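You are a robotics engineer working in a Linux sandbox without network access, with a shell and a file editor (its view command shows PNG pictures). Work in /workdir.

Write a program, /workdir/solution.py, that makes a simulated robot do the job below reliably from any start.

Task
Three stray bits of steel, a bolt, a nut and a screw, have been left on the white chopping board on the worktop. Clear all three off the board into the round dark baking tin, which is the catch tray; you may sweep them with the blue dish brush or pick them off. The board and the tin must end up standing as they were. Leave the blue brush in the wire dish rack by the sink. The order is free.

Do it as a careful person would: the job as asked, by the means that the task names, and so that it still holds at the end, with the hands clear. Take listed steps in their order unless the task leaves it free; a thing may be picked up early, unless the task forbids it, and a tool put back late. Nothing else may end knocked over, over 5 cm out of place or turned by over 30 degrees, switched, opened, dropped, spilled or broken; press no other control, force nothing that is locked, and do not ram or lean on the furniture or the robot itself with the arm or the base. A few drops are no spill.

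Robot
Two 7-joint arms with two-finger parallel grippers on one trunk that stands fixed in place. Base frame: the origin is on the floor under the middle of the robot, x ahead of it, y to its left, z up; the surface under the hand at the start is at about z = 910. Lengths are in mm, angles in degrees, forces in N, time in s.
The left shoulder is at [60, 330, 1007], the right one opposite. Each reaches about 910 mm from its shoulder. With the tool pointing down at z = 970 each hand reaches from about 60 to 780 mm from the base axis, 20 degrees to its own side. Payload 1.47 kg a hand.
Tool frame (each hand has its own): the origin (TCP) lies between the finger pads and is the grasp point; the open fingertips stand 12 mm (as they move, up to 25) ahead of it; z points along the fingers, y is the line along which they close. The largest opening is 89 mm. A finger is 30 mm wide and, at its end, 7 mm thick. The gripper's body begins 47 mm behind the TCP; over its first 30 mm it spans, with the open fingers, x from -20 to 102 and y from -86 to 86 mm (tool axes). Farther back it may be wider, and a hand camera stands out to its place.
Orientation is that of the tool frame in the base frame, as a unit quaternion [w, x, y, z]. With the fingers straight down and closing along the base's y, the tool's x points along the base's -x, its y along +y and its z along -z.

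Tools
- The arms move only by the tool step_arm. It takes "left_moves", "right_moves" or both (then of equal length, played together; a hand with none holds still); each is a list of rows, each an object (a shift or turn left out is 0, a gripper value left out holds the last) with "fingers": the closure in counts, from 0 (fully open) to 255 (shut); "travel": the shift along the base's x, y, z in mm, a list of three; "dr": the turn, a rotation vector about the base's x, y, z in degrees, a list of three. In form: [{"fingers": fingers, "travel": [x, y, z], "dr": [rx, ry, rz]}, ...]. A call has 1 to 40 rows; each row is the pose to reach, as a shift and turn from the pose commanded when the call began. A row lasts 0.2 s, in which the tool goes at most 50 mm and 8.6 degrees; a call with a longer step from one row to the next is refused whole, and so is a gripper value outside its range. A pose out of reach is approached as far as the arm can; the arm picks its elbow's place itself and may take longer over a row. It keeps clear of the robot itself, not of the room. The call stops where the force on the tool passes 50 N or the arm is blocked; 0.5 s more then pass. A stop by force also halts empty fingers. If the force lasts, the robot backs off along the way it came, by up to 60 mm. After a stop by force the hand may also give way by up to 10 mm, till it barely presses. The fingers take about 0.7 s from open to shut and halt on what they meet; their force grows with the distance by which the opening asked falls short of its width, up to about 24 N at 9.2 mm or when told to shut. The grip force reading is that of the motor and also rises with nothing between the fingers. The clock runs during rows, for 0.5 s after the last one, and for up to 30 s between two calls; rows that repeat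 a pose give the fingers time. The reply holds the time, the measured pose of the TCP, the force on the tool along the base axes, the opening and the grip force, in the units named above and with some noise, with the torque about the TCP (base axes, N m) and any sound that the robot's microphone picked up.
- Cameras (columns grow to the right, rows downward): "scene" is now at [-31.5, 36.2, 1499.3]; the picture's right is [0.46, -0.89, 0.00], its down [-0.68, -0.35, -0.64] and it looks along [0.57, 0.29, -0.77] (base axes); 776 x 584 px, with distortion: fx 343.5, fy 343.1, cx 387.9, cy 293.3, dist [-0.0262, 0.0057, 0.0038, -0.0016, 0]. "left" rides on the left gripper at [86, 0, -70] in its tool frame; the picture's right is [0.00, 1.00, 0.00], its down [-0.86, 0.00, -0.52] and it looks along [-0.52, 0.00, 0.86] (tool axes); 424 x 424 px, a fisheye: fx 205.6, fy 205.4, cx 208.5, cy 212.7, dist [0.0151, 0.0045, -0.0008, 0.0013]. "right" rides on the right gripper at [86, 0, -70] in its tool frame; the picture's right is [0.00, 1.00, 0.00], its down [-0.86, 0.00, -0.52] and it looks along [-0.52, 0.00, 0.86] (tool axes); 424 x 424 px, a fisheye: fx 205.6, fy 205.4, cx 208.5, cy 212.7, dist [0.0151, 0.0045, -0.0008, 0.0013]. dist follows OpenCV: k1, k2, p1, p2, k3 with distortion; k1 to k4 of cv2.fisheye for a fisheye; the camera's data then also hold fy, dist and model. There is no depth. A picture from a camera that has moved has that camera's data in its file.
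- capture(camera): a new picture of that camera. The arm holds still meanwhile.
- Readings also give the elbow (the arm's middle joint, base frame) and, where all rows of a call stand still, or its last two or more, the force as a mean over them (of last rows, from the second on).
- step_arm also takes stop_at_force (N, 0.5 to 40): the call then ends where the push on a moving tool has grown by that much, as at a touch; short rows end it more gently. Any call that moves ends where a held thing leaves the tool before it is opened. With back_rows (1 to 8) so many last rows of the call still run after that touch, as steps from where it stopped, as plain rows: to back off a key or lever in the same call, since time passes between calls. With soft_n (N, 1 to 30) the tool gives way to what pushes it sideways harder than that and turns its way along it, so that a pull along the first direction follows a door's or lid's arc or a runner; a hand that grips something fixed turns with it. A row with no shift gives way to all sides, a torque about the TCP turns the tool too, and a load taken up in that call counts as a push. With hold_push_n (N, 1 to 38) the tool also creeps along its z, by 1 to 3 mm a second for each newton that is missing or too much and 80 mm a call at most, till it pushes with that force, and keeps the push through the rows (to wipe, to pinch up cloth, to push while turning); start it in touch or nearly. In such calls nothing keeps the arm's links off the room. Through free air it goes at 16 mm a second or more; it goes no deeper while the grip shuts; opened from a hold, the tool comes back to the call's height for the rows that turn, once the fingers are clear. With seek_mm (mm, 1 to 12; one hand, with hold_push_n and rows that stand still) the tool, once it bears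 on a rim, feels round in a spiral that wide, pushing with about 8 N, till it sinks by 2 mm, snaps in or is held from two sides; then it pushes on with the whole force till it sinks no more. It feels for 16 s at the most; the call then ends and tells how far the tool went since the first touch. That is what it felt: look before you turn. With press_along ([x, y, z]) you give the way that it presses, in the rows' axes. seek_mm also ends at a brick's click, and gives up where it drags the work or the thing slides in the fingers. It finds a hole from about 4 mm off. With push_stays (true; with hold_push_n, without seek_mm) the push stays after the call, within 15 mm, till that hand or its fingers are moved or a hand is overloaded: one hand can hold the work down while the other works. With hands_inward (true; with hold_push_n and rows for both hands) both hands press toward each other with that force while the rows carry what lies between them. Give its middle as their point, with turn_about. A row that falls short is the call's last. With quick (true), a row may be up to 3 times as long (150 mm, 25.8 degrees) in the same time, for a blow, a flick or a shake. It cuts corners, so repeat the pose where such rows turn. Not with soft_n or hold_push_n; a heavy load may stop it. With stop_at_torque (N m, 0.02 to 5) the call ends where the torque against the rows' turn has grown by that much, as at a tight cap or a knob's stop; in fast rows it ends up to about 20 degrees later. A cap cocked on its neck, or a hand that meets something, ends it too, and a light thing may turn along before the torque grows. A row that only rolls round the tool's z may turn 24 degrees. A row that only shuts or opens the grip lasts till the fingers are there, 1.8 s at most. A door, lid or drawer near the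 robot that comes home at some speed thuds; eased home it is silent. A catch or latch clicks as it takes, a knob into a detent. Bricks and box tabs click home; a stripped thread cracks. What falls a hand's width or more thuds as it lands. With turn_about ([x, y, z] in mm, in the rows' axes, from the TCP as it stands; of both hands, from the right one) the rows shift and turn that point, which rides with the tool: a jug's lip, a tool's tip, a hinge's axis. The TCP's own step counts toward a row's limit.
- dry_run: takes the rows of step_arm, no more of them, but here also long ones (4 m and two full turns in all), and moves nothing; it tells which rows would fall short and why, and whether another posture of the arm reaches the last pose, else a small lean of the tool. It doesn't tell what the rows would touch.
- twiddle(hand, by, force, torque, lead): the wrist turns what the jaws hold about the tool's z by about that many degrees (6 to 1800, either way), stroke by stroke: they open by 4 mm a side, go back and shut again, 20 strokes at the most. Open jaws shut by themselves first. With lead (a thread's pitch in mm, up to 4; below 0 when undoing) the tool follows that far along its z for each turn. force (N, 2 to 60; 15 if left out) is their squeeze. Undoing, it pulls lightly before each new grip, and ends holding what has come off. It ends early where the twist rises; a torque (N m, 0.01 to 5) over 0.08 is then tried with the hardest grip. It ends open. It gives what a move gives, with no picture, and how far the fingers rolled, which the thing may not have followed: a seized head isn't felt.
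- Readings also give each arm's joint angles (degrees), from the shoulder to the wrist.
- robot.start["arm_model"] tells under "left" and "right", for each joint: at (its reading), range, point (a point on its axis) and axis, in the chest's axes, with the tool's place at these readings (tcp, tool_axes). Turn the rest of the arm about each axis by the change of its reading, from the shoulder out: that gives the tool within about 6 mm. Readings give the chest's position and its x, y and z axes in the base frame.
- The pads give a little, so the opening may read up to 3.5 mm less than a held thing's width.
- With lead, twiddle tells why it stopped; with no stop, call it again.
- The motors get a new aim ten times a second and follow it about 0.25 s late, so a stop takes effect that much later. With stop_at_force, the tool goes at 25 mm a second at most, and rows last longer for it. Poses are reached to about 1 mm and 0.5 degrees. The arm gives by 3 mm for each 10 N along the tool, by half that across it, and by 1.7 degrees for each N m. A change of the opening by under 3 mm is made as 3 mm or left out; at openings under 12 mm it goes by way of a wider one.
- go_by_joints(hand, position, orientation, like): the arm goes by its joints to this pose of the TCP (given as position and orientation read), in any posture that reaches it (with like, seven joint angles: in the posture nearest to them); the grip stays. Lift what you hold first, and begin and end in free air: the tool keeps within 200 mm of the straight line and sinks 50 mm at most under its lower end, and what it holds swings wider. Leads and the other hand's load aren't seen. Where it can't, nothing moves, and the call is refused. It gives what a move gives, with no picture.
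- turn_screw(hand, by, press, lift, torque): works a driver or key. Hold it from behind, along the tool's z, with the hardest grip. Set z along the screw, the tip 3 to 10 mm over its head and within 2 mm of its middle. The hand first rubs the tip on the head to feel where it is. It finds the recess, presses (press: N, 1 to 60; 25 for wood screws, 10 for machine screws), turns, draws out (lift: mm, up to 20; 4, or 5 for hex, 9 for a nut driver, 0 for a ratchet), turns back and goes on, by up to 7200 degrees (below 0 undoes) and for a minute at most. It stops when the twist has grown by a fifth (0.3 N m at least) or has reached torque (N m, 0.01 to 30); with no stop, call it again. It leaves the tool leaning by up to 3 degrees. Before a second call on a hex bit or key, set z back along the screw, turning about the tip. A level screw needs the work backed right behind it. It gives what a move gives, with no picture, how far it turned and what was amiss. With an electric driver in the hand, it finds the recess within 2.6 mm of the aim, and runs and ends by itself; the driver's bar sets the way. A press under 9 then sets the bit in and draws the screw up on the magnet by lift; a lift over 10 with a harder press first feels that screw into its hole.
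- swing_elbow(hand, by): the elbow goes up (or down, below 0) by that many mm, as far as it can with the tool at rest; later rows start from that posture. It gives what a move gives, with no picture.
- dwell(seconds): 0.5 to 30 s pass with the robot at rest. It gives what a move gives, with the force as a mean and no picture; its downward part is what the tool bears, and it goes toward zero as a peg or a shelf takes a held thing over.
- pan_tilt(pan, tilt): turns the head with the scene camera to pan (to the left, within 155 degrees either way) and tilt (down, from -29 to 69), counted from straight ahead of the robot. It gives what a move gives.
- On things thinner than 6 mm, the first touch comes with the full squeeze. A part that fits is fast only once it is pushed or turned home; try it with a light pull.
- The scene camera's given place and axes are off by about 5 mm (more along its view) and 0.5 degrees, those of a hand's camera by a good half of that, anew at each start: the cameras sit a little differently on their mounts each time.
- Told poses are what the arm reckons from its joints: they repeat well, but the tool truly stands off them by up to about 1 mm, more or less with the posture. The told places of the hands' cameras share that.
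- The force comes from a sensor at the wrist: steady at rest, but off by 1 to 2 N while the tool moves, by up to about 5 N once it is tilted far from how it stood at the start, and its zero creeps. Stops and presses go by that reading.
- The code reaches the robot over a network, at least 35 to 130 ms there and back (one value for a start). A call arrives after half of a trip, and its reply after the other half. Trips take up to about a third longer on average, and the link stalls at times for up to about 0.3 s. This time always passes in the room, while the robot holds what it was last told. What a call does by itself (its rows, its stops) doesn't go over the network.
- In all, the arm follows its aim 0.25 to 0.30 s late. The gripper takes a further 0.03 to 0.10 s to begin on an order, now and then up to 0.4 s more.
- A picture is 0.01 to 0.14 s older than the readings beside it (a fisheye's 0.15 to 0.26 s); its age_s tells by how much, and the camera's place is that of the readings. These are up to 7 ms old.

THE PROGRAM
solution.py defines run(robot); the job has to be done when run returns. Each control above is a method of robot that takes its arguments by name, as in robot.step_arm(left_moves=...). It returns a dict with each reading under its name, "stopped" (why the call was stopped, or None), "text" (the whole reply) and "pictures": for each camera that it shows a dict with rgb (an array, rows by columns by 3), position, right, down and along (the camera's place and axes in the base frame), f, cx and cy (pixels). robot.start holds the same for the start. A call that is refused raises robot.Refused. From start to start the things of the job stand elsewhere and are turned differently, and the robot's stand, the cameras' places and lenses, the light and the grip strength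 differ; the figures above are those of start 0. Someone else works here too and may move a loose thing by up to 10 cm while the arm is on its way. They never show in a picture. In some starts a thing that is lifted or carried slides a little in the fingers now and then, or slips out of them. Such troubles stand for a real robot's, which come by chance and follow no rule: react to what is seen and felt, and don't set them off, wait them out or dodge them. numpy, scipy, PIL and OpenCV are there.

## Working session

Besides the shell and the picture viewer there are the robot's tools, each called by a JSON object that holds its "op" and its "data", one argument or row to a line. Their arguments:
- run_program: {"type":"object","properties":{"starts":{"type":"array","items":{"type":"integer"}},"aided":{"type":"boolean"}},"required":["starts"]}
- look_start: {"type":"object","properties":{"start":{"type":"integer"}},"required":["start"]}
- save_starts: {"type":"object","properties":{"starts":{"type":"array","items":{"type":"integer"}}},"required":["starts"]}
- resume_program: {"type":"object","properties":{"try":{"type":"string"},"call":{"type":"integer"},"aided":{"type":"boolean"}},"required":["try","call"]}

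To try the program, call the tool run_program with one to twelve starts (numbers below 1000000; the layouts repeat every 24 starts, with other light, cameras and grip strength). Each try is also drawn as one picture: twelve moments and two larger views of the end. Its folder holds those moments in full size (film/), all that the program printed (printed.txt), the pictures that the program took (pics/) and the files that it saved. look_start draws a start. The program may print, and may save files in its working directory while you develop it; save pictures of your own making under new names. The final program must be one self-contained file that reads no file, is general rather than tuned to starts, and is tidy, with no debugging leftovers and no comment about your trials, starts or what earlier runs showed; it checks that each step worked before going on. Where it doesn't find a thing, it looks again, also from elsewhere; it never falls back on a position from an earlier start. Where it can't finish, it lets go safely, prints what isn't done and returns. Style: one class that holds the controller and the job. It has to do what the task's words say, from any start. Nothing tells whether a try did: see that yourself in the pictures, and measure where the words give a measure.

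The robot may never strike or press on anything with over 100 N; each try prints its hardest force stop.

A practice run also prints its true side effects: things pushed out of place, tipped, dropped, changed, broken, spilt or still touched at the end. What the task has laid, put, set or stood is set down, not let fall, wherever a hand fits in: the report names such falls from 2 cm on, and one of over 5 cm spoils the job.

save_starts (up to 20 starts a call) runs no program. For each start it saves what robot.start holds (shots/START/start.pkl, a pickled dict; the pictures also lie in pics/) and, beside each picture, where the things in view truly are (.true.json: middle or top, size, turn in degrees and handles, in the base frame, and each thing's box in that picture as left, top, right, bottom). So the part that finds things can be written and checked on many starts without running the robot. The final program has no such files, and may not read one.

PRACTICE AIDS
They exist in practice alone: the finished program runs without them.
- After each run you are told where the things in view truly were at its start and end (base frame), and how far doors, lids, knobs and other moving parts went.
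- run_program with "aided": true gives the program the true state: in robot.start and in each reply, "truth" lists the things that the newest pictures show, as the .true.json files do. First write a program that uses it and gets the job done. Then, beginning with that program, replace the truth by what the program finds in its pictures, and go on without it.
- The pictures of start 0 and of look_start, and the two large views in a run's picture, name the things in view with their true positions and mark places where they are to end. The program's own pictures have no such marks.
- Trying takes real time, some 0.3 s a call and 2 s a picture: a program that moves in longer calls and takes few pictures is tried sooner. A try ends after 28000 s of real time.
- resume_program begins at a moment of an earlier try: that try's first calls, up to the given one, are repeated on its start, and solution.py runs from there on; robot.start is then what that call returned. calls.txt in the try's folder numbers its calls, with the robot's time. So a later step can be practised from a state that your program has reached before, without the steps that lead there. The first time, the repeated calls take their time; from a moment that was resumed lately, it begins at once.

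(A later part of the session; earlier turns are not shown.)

```bash
cd /workdir && sed -n 330,640p core.py
```

```text
    # ---------------------------------------------------------------- finding things

    def beyond_edge(self, points, centre, angle, half):
        """How far the points lie outside a rectangle; below 0 inside it."""
        return (np.abs((points - centre) @ self.frame(angle).T) - half).max(axis=-1)

    def find_board(self, views, near=(540, 240), half=400):
        grid, patch = self.grid(near, half, 3), self.grid((0, 0), 192, 3)
        maps = [self.plan(view, np.clip((view.rgb.min(axis=2) - 50) / 50, 0, 1), grid, self.BOARD_TOP)
                for view in views]
        scores = {}
        for angle in range(-90, 90, 2):
            beyond = self.beyond_edge(patch, 0, angle, self.BOARD_HALF)
            board = np.interp(beyond, [-18, -8, 0], [1, 7, 0])
            scores[angle] = self.contrast(maps, board, np.interp(beyond, [0, 8, 18], [0, 1, 0]), 0.8)
        return self.best_match(grid, scores, 0.5)

    def find_tin(self, views, near=(540, 40), half=400):
        """The tin, by its bright rim; how wide that seems depends on the camera's error in height."""
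        grid, radius = self.grid(near, half, 2), np.linalg.norm(self.grid((0, 0), 122, 2), axis=2)
        maps = [self.wire_map(view, grid, self.TIN_RIM) for view in views]
        scores = {}
        for size in self.TIN_RADIUS + np.arange(-6, 11, 1.5):
            rim, beside = (np.exp(-((np.abs(radius - size) - off) / 2.5) ** 2) for off in (0, 9))
            scores[size] = self.contrast(maps, rim, beside, 0.55)
        return self.best_match(grid, scores, 0.15, key="radius")

    def find_rack(self, views):
        """The rack, by the grid of wires in its floor; its far end, in plain sight, counts most."""
        grid, patch = self.grid((540, 770), 340, 2), self.grid((0, 0), 230, 2)
        maps = [self.wire_map(view, grid, self.RACK_FLOOR) for view in views]
        pitch = 2 * np.array(self.RACK_HALF) / self.RACK_MESHES
        scores = {}
        for angle in range(-12, 13):
            local = patch @ self.frame(angle).T
            off_wire = np.abs((local + self.RACK_HALF + pitch / 2) % pitch - pitch / 2)
            wires = np.exp(-(off_wire.min(axis=2) / 2.5) ** 2)
            beyond = self.beyond_edge(patch, 0, angle, self.RACK_HALF)
            floor, margin = beyond < 4, (beyond > 8) & (beyond < 30)
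            weight = 1 + 4 * (local[..., 0] > self.RACK_HALF[0] - 1.5 * pitch[0])
            gaps = (wires < 0.1) * floor + 5 * wires * margin
            scores[angle] = self.contrast(maps, weight * wires * floor, weight * gaps, 0.95)
        return self.best_match(grid, scores, 0.13)

    def find_tall_things(self, views):
        """The places over which all views show white at every height: the kitchen roll and the wall."""
        grid = self.grid((760, 440), 260, 4)
        maps = [self.plan(view, np.float32(view.rgb.min(axis=2) > 55), grid, self.WORKTOP + height)
                for view in views for height in (40, 90, 140, 190)]
        white = cv2.GaussianBlur(self.merge(maps)[0], (0, 0), 2) > 0.92
        return grid[cv2.morphologyEx(white.astype(np.uint8), cv2.MORPH_OPEN, self.disk(17)) > 0]

    def as_thing(self, points, weights=None):
        """The middle, direction and size of a long patch of map points."""
        mean = np.average(points, axis=0, weights=weights)
        axis = np.linalg.eigh(np.cov(points.T, aweights=weights))[1][:, 1]
        angle = np.degrees(np.arctan2(axis[1], axis[0]))
        low, high = np.percentile((points - mean) @ self.frame(angle).T, [0.5, 99.5], axis=0)
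        return SimpleNamespace(centre=mean + self.unit(angle) * (low[0] + high[0]) / 2, angle=angle,
                               length=high[0] - low[0], width=high[1] - low[1], points=points)

    def blobs(self, maps, grid, threshold, floor):
        """The patches of about a bit's size in maps of 1 mm cells, the clearest first."""
        smooth = cv2.GaussianBlur(self.merge(maps)[0], (0, 0), 1.0)
        mask = smooth > np.maximum(threshold, 0.3 * cv2.dilate(smooth, self.disk(13)))
        labels, _ = ndimage.label(cv2.morphologyEx(mask.astype(np.uint8), cv2.MORPH_CLOSE, self.disk(7)))
        found = []
        for label, box in enumerate(ndimage.find_objects(labels), 1):
            patch = labels[box] == label
            if patch.sum() >= 40:
                bit = self.as_thing(grid[box][patch], smooth[box][patch])
                bit.score, bit.floor = float(smooth[box][patch].sum()), floor
                if bit.length < 85:
                    found.append(bit)
        return sorted(found, key=lambda bit: -bit.score)

    def brightness(self, view, grid, floor):
        """A map of log brightness at the height of a bit that lies on this floor."""
        level, seen = self.plan(view, np.log(view.grey + 20), grid, floor + 3)
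        return cv2.GaussianBlur(level, (0, 0), 0.6), seen

    def wide_and_dark(self, level, on_board):
        """The patches that are far darker than the board and too wide for a bit."""
        dark = (level < np.median(level[on_board]) - 0.7).astype(np.uint8)
        wide = cv2.morphologyEx(dark, cv2.MORPH_OPEN, self.disk(13))
        return ndimage.binary_propagation(wide, mask=dark)

    def find_bits_on_board(self, views):
        """Steel is about as bright as the board, so it is told by its sharp edges."""
        grid = self.grid(self.board.centre, 180, 1)
        # The near end may overhang the worktop, and its edge would then show against the bright floor.
        middle = self.board.centre + 6 * self.unit(self.board.angle)
        on_board = self.beyond_edge(grid, middle, self.board.angle, self.BOARD_HALF - (11, 5)) < 0
        maps = []
        for view in views:
            level, seen = self.brightness(view, grid, self.BOARD_TOP)
            # The worktop, also through the hanging hole, is left out by its outline at both heights.
            under = self.brightness(view, grid, self.WORKTOP - 3)[0]
            worktop = self.wide_and_dark(level, on_board) | self.wide_and_dark(under, on_board)
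            seen &= on_board & (cv2.dilate(worktop.astype(np.uint8), self.disk(7)) == 0)
            maps.append((cv2.morphologyEx(level, cv2.MORPH_GRADIENT, self.disk(3)), seen))
        return [bit for bit in self.blobs(maps, grid, 0.11, self.BOARD_TOP) if bit.width > 6]

    def gleam(self, view, grid, floor):
        """Brings out small bright things that lie on a dark floor."""
        level, seen = self.brightness(view, grid, floor)
        return cv2.morphologyEx(level, cv2.MORPH_TOPHAT, self.disk(9)), seen

    def off_tin_middle(self, view, grid):
        """How far from the tin's axis each cell lies, and its line of sight at the rim's height."""
        share = (view.eye[2] - self.TIN_RIM) / (view.eye[2] - self.TIN_FLOOR)
        at_rim = view.eye[:2] + share * (grid - view.eye[:2])
        return np.linalg.norm([grid, at_rim] - self.tin.centre, axis=-1)

    def find_bits_in_tin(self, views):
        grid, maps = self.grid(self.tin.centre, 110, 1), []
        for view in views:
            gleam, seen = self.gleam(view, grid, self.TIN_FLOOR)
            on_floor, at_rim = self.off_tin_middle(view, grid)
            maps.append((gleam, seen & (on_floor < self.TIN_RADIUS - 18) & (at_rim < self.tin.radius - 12)))
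        return self.blobs(maps, grid, 0.25, self.TIN_FLOOR)

    def find_bits_on_worktop(self, views):
        """The worktop has bright flecks of its own: what the first views already show is left out."""
        grid = self.grid(np.mean([view.eye[:2] for view in views], axis=0), 170, 1)
        bare = self.beyond_edge(grid, self.board.centre, self.board.angle, self.BOARD_HALF) > -3
        ahead, left = np.moveaxis(grid - self.board.centre, -1, 0)
        bare &= (left < 0) | (left < 170) & (ahead < 40)                # clear of the rack and the kitchen roll
        bare &= grid[..., 1] > self.tin.centre[1] - self.TIN_RADIUS     # and of the hob
        flecks = self.merge([self.gleam(view, grid, self.WORKTOP - 3) for view in self.first_views])[0]
        flecks = 1.5 * cv2.dilate(flecks, self.disk(7))
        maps = []
        for view in views:
            gleam, seen = self.gleam(view, grid, self.WORKTOP)
            on_floor, at_rim = self.off_tin_middle(view, grid)
            seen &= bare & (on_floor > self.TIN_RADIUS - 12) & (at_rim > self.tin.radius + 8)
            maps.append((np.maximum(gleam - flecks, 0), seen))
        return [bit for bit in self.blobs(maps, grid, 0.25, self.WORKTOP) if bit.width > 2.5 and bit.length < 45]

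    def blue(self, view, gaps=5):
        """The blue pixels, with the gaps that gloss leaves in them closed up to this width."""
        _, green, blue = cv2.split(cv2.GaussianBlur(view.rgb, (0, 0), 0.8))
        mask = ((blue - green > 0.27 * blue) & (blue > 45)).astype(np.uint8)
        return cv2.morphologyEx(mask, cv2.MORPH_CLOSE, self.disk(gaps)).astype(np.float32)

    def outline_of_brush(self, view, grid, height):
        """The largest blue patch, as it would lie at this height."""
        blue = self.plan(view, self.blue(view), grid, height)[0] > 0.5
        labels, _ = ndimage.label(cv2.dilate(blue.astype(np.uint8), self.disk(7)))
        patch = blue & (labels == np.bincount(labels[blue], minlength=1).argmax())
        return self.as_thing(grid[patch]) if patch.sum() > 200 else None

    def off_length(self, length):
        """How far a blue length is from the brush's; on its back, the bristles hide its head."""
        return max(length - self.BRUSH_LENGTH, self.BRUSH_LENGTH - self.BRUSH_HEAD - length, 0)

    def find_brush(self, views):
        """The brush in space: its two ends lie where their lines of sight from two views meet."""
        grid, level = self.grid((520, 480), 540, 3), self.WORKTOP + 20
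        outlines = [(view.eye, self.outline_of_brush(view, grid, level)) for view in views]
        found = []
        for pair in combinations([(eye, flat) for eye, flat in outlines if flat], 2):
            (first, _), (second, _) = pair
            ends, misfit = [], 0.0
            for side in (-0.5, 0.5):
                rays = []
                for eye, flat in pair:
                    axis = self.unit(self.nearest(flat.angle, pair[0][1].angle, 180))
                    rays.append([*flat.centre + side * flat.length * axis, level] - eye)
                runs = np.linalg.lstsq(np.transpose([rays[0], -rays[1]]), second - first, rcond=None)[0]
                points = [first, second] + runs[:, None] * rays
                ends.append(points.mean(axis=0))
                misfit += np.linalg.norm(points[0] - points[1])
            middle, span = np.mean(ends, axis=0), ends[1] - ends[0]
            slope = span[2] / np.linalg.norm(span[:2])      # a small one is only its raised head
            found.append(SimpleNamespace(
                centre=middle[:2], height=middle[2], angle=np.degrees(np.arctan2(span[1], span[0])),
                slope=slope if abs(slope) > 0.3 else 0.0,
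                width=max(flat.width * (eye[2] - middle[2]) / (eye[2] - level) for eye, flat in pair),
                misfit=misfit + self.off_length(np.linalg.norm(span))))
        brush = min(found, key=lambda candidate: candidate.misfit, default=None)
        return brush if brush and brush.misfit < 60 else None

    def refind_brush(self, view, brush):
        """The brush in one close view, at the height and slope that it had."""
        grid = self.grid(brush.centre, 260, 2)
        height = brush.height + brush.slope * (grid - brush.centre) @ self.unit(brush.angle)
        now = self.outline_of_brush(view, grid, height)
        if not now or self.off_length(now.length * np.hypot(1, brush.slope)) > 40:
            return None
        now.angle = self.nearest(now.angle, brush.angle, 180)
        now.height, now.slope = brush.height, brush.slope
        along, across = self.frame(now.angle) @ (now.points - now.centre).T
        axis, hidden = self.unit(now.angle), self.BRUSH_LENGTH - now.length
        if self.upright(now):       # the hand hides the end that is far from its camera
            now.to_head = axis * np.sign(along[np.abs(across).argmax()])
            now.centre += axis * np.sign((now.centre - view.eye[:2]) @ axis) * max(hidden - 4, 0) / 2
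        else:                       # only the handle shows, and that narrows toward the head
            now.to_head = axis * -np.sign(along.mean())
            now.centre += now.to_head * max(hidden - 15, 0) / 2
        return now

    def search(self, name, find, stations, views=()):
        """Finds a thing in these views, or else in new ones, taken each time from a little elsewhere."""
        found = find(views) if views else None
        for shift in (25, 70, 0):
            if not found:
                views = self.survey(stations, shift)
                found = find(views) if views else None
        if not found:
            raise LookupError(f"the {name} was not found")
        return found

    # ---------------------------------------------------------------- the bits

    def bits_on_board(self):
        """Looks the board over from close by, and follows it if it has been moved."""
        for _ in range(3):
            views = self.look_closely(self.board.centre, -180, [(70, 0), (-35, 0)])
            board = self.find_board(views, self.board.centre, 300) if len(views) == 2 else None
            settled = board and np.linalg.norm(board.centre - self.board.centre) < 30
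            self.board = board or self.search("board", self.find_board, self.BOARD_STATIONS)
            if settled:
                return self.find_bits_on_board(views)
        raise LookupError("the board could not be looked over")

    def bits_on_worktop(self):
        """Searches where a bit was last lost, then round the board, till one is plainly seen."""
        spots = self.board.centre + [(0, -150), (0, 150), (170, -30)] @ self.frame(self.board.angle)
        bits = []
        for spot in [*self.lost_at[-1:], *spots, self.tin.centre]:
            views = self.look_closely(spot, self.bearing(spot) - 180, [(50, -35), (0, 35)])
            bits += self.find_bits_on_worktop(views) if views else []
            if self.worth_trying(bits, 100):
                break
        return bits

    def look_into_tin(self):
        """Notes where bits lie in the tin; this also counts one that has slipped into it."""
        for offset in ((20, 0), (50, 30)):
            views = self.look_closely(self.tin.centre, self.bearing(self.tin.centre) - 180, [offset])
            tin = self.find_tin(views, self.tin.centre, 240) if views else None
            if tin:
                self.tin = tin
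                self.taken_places = [bit.centre - tin.centre for bit in self.find_bits_in_tin(views)
                                     if bit.score > 40 for _ in range(2 if bit.length > 40 else 1)]
                if len(self.taken_places) >= self.in_tin:
                    break
        self.in_tin = max(self.in_tin, len(self.taken_places))

    def missed(self, bit):
        return sum(np.linalg.norm(place - bit.centre) < 8 for place in self.misses)

    def worth_trying(self, bits, least_score):
        return [bit for bit in bits if bit.score > least_score and self.missed(bit) < 4]

    def obstacles(self, bit, neighbours):
        """Points that the fingers must miss as they come down, and points that they must miss as they grip."""
        others = [other.points for other in neighbours
                  if other.score > 0.3 * bit.score and np.linalg.norm(other.centre - bit.centre) > 8]
        near = self.grid(bit.centre, 72, 3).reshape(-1, 2)
        off_tin = np.linalg.norm(near - self.tin.centre, axis=1) - self.TIN_RADIUS
        board = self.beyond_edge(near, self.board.centre, self.board.angle, self.BOARD_HALF) < 0
        return (np.vstack([*others, near[off_tin < 4]]),
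                np.vstack([*others, near[(off_tin < -10) | board & (bit.floor == self.WORKTOP)]]))

    def plan_grip(self, bit, neighbours):
        """Where the fingers come down, clear of what lies by the bit, and how they then slide to it."""
        obstacles, margin = self.obstacles(bit, neighbours), 6 + 2 * self.missed(bit)
        is_round = bit.length < 26
        natural = self.bearing(bit.centre) if is_round else bit.angle
        runs = (0, -12, 12, -24, 24) if bit.floor == self.WORKTOP else (0,)
        plans = []
        for turn, shift, slack, run in product(range(-90, 90, 15), range(-12, 13, 3), (20, 14, 8), runs):
            angle = natural + turn
            slide = run * self.unit(angle)
            centre = bit.centre + shift * self.unit(angle) - slide
            opening = max(np.ptp(bit.points @ self.unit(angle + 90)), 14) + slack
            footprint = self.FINGER_HALF_WIDTH, opening / 2 + self.FINGER_THICKNESS
            clearance = sum(self.beyond_edge(points, place, angle, footprint).min(initial=margin)
                            for points, place in zip(obstacles, (centre, centre + slide)))
            effort = 0.4 * (abs(shift) - slack) + 0.2 * abs(run) + abs(turn) * (0.02 if is_round else 0.15)
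            plans.append(SimpleNamespace(centre=centre, angle=angle, opening=opening, slide=slide,
                                         cost=effort - 1.5 * clearance))
        return min(plans, key=lambda plan: plan.cost)

    def next_bit(self):
        """The bit to take next and all that were seen with it, or None if there is none to take."""
        bits, some_missing = self.bits_on_board(), self.in_tin < self.BITS
        likely = self.worth_trying(bits, 15 if some_missing else 40)
        if likely:
            return min(likely, key=lambda bit: self.plan_grip(bit, bits).cost + 20 * self.missed(bit)
                       - min(bit.score, 40)), bits
        if some_missing:
            bits += self.bits_on_worktop()
            likely = self.worth_trying(bits, 30)
        return (max(likely, key=lambda bit: bit.score / (1 + self.missed(bit))), bits) if likely else None

    def pick_bit(self, bit, neighbours):
        """Looks at the bit again from right above it, feels down round it, grips it and lifts it."""
        plan = self.plan_grip(bit, neighbours)
        if not self.hover(plan.centre, plan.angle, self.OPEN):
            return False
        find = self.find_bits_on_worktop if bit.floor == self.WORKTOP else self.find_bits_on_board
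        seen = find([self.look()])
        same = [other for other in seen
                if np.linalg.norm(other.centre - bit.centre) < 8 and other.score > 0.4 * bit.score]
        if not same and not self.missed(bit):
            return False
        plan = self.plan_grip((same or [bit])[0], neighbours + seen)
```

```bash
cd /workdir && sed -n 640,900p core.py
```

```text
        plan = self.plan_grip((same or [bit])[0], neighbours + seen)
        if not self.hover(plan.centre, plan.angle, plan.opening):
            return False
        expected = bit.floor + self.tip_length(plan.opening) + 0.25 * np.linalg.norm(self.attitude()[1])
        touch = self.lower(expected)
        if touch is not None and touch < expected + 15 and plan.slide.any():
            self.slide(plan.slide, force=4.0)
            touch = self.lower(expected)
        ease = 0.5 + self.tip_length(0) - self.tip_length(plan.opening)
        if touch is not None and touch < expected + 4 and self.grip(ease):
            self.rise(self.LOW, stride=20)
            return True
        self.let_go()
        return False

    def free_slot(self):
        """A place on the tin's floor that is clear of the bits in it."""
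        slots = np.roll(self.TIN_SLOTS, -self.in_tin, axis=0) @ self.frame(self.bearing(self.tin.centre))
        return self.tin.centre + max(slots, key=lambda slot: min(
            [40, *(np.linalg.norm(slot - place) for place in self.taken_places)]))

    def put_in_tin(self):
        """Carries the held bit over the tin, makes sure that the tin is there, and sets the bit down."""
        for _ in range(4):
            if not (self.holding() and self.hover(self.free_slot(), self.bearing(self.tin.centre), 0)):
                break
            tin = self.find_tin([self.look()], self.tin.centre, 240)
            settled = tin and np.linalg.norm(tin.centre - self.tin.centre) < 12
            self.tin = tin or self.search("tin", self.find_tin, self.BOARD_STATIONS)
            if settled:
                expected = self.TIN_FLOOR + self.tip_length(0)
                touch = self.lower(expected)
                if self.holding() and touch is not None and touch < expected + 18:
                    self.let_go()
                    return True
                self.rise(self.LOW)
        self.lost_at.append(self.position[:2])
        self.put_back()
        return False

    def clear_board(self):
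        """Moves the bits into the tin one by one; tells whether all are in it and none on the board."""
        self.first_views = self.survey(self.BOARD_STATIONS)
        self.board = self.search("board", self.find_board, self.BOARD_STATIONS, self.first_views)
        self.tin = self.search("tin", self.find_tin, self.BOARD_STATIONS, self.first_views)
        for _ in range(24):
            choice = self.next_bit()
            if not choice:
                return self.in_tin >= self.BITS
            if self.pick_bit(*choice):
                self.in_tin += self.put_in_tin()
                self.look_into_tin()
            else:
                self.misses.append(choice[0].centre)
        return False

    # ---------------------------------------------------------------- the brush

    def beyond_rack(self, points):
        return self.beyond_edge(points, self.rack.centre, self.rack.angle, self.RACK_HALF)

    def over_rack(self, place):
        return self.beyond_rack(place) <= 10

    def clear_height(self, place):
        """From this height on the hand can move about over the place."""
        return self.OVER_RIM if self.rack and self.over_rack(place) else self.LOW + 7

    def upright(self, brush):
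        return brush.width > self.UPRIGHT_WIDTH

    def put_away(self, brush):
        """Whether the brush lies upright on the rack's floor."""
        ends = brush.centre + np.outer([-0.5, 0.5], self.unit(brush.angle)) * self.BRUSH_LENGTH
        return self.beyond_rack(ends).max() < 12 and brush.height < self.RACK_FLOOR + 60 and self.upright(brush)

    def hand_outline(self, place, angle):
        return place + self.HAND_OUTLINE @ self.frame(self.easy_yaw(angle, place) + 180)

    def cramped(self, brush):
        """Whether the brush lies outside the rack, but so close that the hand would meet the rim."""
        body = self.hand_outline(brush.centre, brush.angle)
        return not self.over_rack(brush.centre) and self.beyond_rack(body).min() < 0

    def draw_brush_out(self, brush):
        """Reaches in under the rack's rim with slanting, shut fingers and rakes the brush away."""
        along, inward = self.frame(self.rack.angle)
        axis = self.unit(self.nearest(brush.angle, self.rack.angle, 180))
        hook = brush.centre + np.clip((self.rack.centre - brush.centre) @ along - 70, -45, 0) * axis + 13 * inward
        yaw, lean = self.rack.angle - 180, 45 * inward
        if self.travel([*hook - 125 * inward, self.WORKTOP + 72], yaw, lean, opening=0):
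            self.slide(125 * inward, force=4.0)
            self.lower(self.WORKTOP + 40, beyond=20)
            self.slide(-110 * inward, force=8.0, ease=0.5)
        self.move(self.position + [*-25 * inward, 40], lean=lean, stride=15)
        self.rise(self.LOW)

    def lean_past(self, place, angle):
        """The lean that keeps the hand's body off the tall things or, in the rack, off its nearest side."""
        near = self.grid(place, 150, 4)
        beyond = self.beyond_rack(near)
        walls = near[beyond > 12] if self.over_rack(place) else np.vstack([near[beyond < 20], self.tall_things])
        if not len(walls):
            return np.zeros(2)
        gaps = np.linalg.norm(walls - place, axis=1)
        toward = (walls[gaps.argmin()] - place) / max(gaps.min(), 1)
        overlap = ((self.hand_outline(place, angle) - place) @ toward).max() + 8 - gaps.min()
        return np.clip(0.5 * overlap, 0, 25) * toward

    def hover_over_brush(self, place, angle):
        """Takes the hand over the brush; the more its fingers must lean across it, the less they open."""
        lean = self.lean_past(place, angle)
        across = abs(lean @ self.unit(angle + 90))
        return self.hover(place, angle, 51 - 0.6 * across, self.clear_height(place), lean)

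    def pick_brush(self, brush):
        """Follows the brush till it is seen right under the hand, and grips it; gives it as last seen."""
        height = self.clear_height(brush.centre)
        for _ in range(3):
            if not self.hover_over_brush(brush.centre, brush.angle):
                return None
            before, brush = brush, self.refind_brush(self.look(), brush)
            if not brush or self.clear_height(brush.centre) != height or self.cramped(brush):
                return None
            if np.linalg.norm(brush.centre - before.centre) < 20 and abs(brush.angle - before.angle) < 10:
                break
        place = brush.centre + self.BRUSH_BALANCE * brush.to_head
        if not self.hover_over_brush(place, brush.angle):
            return None
        (yaw, lean), opening = self.attitude(), self.state["left_width"]
        brush.offset, brush.lean = np.array([place - brush.centre, lean]) @ self.unit(yaw + 180)
        # Of leaning fingers, the lower one rises as they shut.
        rising = (opening - 20) / 2 * abs(np.sin(np.radians(lean @ self.unit(yaw + 90))))
        handle = brush.height + brush.slope * (place - brush.centre) @ self.unit(brush.angle)
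        expected = handle - 18 + self.tip_length(opening) + rising
        touch = self.lower(expected + 5, beyond=20)
        ease = 1.8 + self.tip_length(0) - self.tip_length(opening) - rising
        if (touch is None or touch < expected + 18) and self.grip(ease):
            brush.as_gripped = self.blue(self.look(), gaps=61)
            if self.carry([*self.position[:2], height], lean=lean, stride=20):
                return brush
        return self.let_go(height, lean)

    def by_rack(self, brush, along, across):
        """Where the hand must be for the held brush to lie there, counted from the rack's middle."""
        return self.rack.centre + (along + brush.offset, across) @ self.frame(self.rack.angle)

    def sits_as_gripped(self, brush):
        """Whether the hand's camera still sees the held brush as it did right after the grip."""
        masks = [self.blue(self.look(), gaps=61), brush.as_gripped]
        return self.holding() and np.min(masks, axis=0).sum() > 0.8 * np.max(masks, axis=0).sum()

    def carry_brush(self, brush, route):
        """Takes the held brush along the route, in line with the rack, and feels its way over the rim.

        Tells whether it arrived; if it slides in the fingers or its way is barred, it is set down early.
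        """
        keeps_level = max(brush.lean, 0) * self.unit(self.rack.angle)
        for point in route:
            start = self.position
            over_rim = self.over_rack(start[:2]) != self.over_rack(point[:2])
            caution = {"stride": 12.0, "stop_at_force": 3.5} if over_rim else {}
            lean = self.lean_to_reach(np.array(point), keeps_level)
            if not (self.sits_as_gripped(brush) and self.carry(point, self.rack.angle - 180, lean, **caution)):
                self.carry(start, lean=self.attitude()[1])
                self.set_brush_down(brush)
                return False
        return True

    def set_brush_down(self, brush):
        """Lowers the brush where it is and lets go; it is put back if the floor is not where it should be."""
        place, lean = self.position[:2], self.attitude()[1]
        level = (self.RACK_FLOOR if self.over_rack(place) else self.WORKTOP) + 27
        for _ in range(4):
            touch = self.holding() and self.lower(level, beyond=12, force=5.0)
            if not self.holding() or touch and touch < level + 30:
                break
            if self.sits_as_gripped(brush):
                self.rise(self.clear_height(place))
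                return self.put_back()
            self.swing_down(brush, self.position[2] - level)
        self.let_go(self.clear_height(place), lean)

    def swing_down(self, brush, hang):
        """Stands a hanging brush on its low end and presses it level, drawing the hand away from that end."""
        head_up = 1 if hang > self.BRUSH_LENGTH / 2 - 15 else -1
        away = 0.4 * hang * head_up * np.sign(brush.offset) * self.unit(self.attitude()[0] + 180)
        self.slide(-away, force=4.0, ease=10.0)
        self.lower(self.position[2] - 10)
        self.step([{"travel": [x, y, 0.0]} for x, y in np.linspace((0, 0), away, 30).tolist()], hold_push_n=16)

    def lay_in_rack(self, brush):
        """Carries the brush low to the rack, lifts it over the side and sets it down along the free lane."""
        spot, beside = self.by_rack(brush, 0, self.RACK_LANE), self.by_rack(brush, *self.BESIDE_RACK)
        route = [[*beside, self.LOW], [*beside, self.OVER_RIM]] if self.position[2] < self.RACK_RIM else []
        if self.carry_brush(brush, [*route, [*spot, self.OVER_RIM]]):
            self.set_brush_down(brush)

    def roll_over(self, brush):
        """Sets a tipped brush down with the hand leaning far over; a few rolls bring it onto its bristles."""
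        beside, toward_rack = self.by_rack(brush, *self.BESIDE_RACK), self.unit(self.rack.angle + 90)
        lean = (65 if self.state["left_width"] < 14.5 else 38) * toward_rack
        yaw = self.rack.angle - 180 + 12 * np.sign(brush.offset)     # its neck is bent by as much
        if self.carry_brush(brush, [[*beside, self.position[2]], [*beside, self.LOW]]):
            if self.carry([*beside, self.LOW], yaw, lean):
                self.lower(self.WORKTOP + 36, beyond=15, force=4.0)
            self.gripping = False
            self.step([{"fingers": self.counts(42)}])
            self.move(self.position + self.pose()[1].apply([0, 0, -50]), lean=lean, stride=10)
            self.rise(self.LOW + 10)

    def put_brush_away(self):
        """Tells whether the brush was seen to lie upright in the rack."""
        for rounds_left in range(20, 0, -1):
            views = self.survey(self.RACK_STATIONS)
            self.rack = self.search("rack", self.find_rack, self.RACK_STATIONS, views)
            brush = self.find_brush(views)
            if brush and self.put_away(brush):
                return True
            views += self.survey(self.BRUSH_STATIONS)
            self.tall_things = self.find_tall_things(views)
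            brush = self.search("brush", self.find_brush, self.BRUSH_STATIONS[::-1] + self.RACK_STATIONS, views)
            if self.put_away(brush):
                return True
            if self.cramped(brush):
                self.draw_brush_out(brush)
            elif held := self.pick_brush(brush):
                if self.upright(held) or rounds_left <= 3:
                    self.lay_in_rack(held)
                else:
                    self.roll_over(held)
        return False

    # ---------------------------------------------------------------- the job

    def attempt(self, task):
        """Runs one part of the job; however that ends, the hand is free afterward."""
        try:
            return task()
        finally:
            if self.gripping:
                self.put_back()

    def run(self):
        for task, complaint in ((self.park_right_arm, "the right arm has not made room"),
                                (self.put_brush_away, "the brush does not lie upright in the rack"),
                                (self.clear_board, "not all three bits are in the tin"),
                                (self.park_left_arm, "the left hand is not drawn back")):
            try:
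                if not self.attempt(task):
                    print("Not done:", complaint)
            except (LookupError, self.robot.Refused) as error:
                print(f"Not done: {complaint} ({error})")


def run(robot):
    BoardClearer(robot).run()
```

```bash
cd /workdir && cp core.py core_v6.py && cp core.py solution.py && awk 'length>120{print FILENAME": "FNR": "length}' solution.py; python -m pyflakes solution.py 2>&1 | head; python - <<'E'
import re
s=open('solution.py').read()
for n in set(re.findall(r'\b[A-Z][A-Z_]{2,}\b',s)):
    if len(re.findall(r'\b'+n+r'\b',s))<2: print('const once',n)
for n in re.findall(r'def (\w+)',s):
    if len(re.findall(r'\b'+n+r'\b',s))<2: print('def once',n)
import solution
E
```

```text
python3.13: No module named pyflakes
const once BORDER_CONSTANT
const once TCP
const once MORPH_ELLIPSE
const once INTER_LINEAR
const once MORPH_GRADIENT
def once __init__
```

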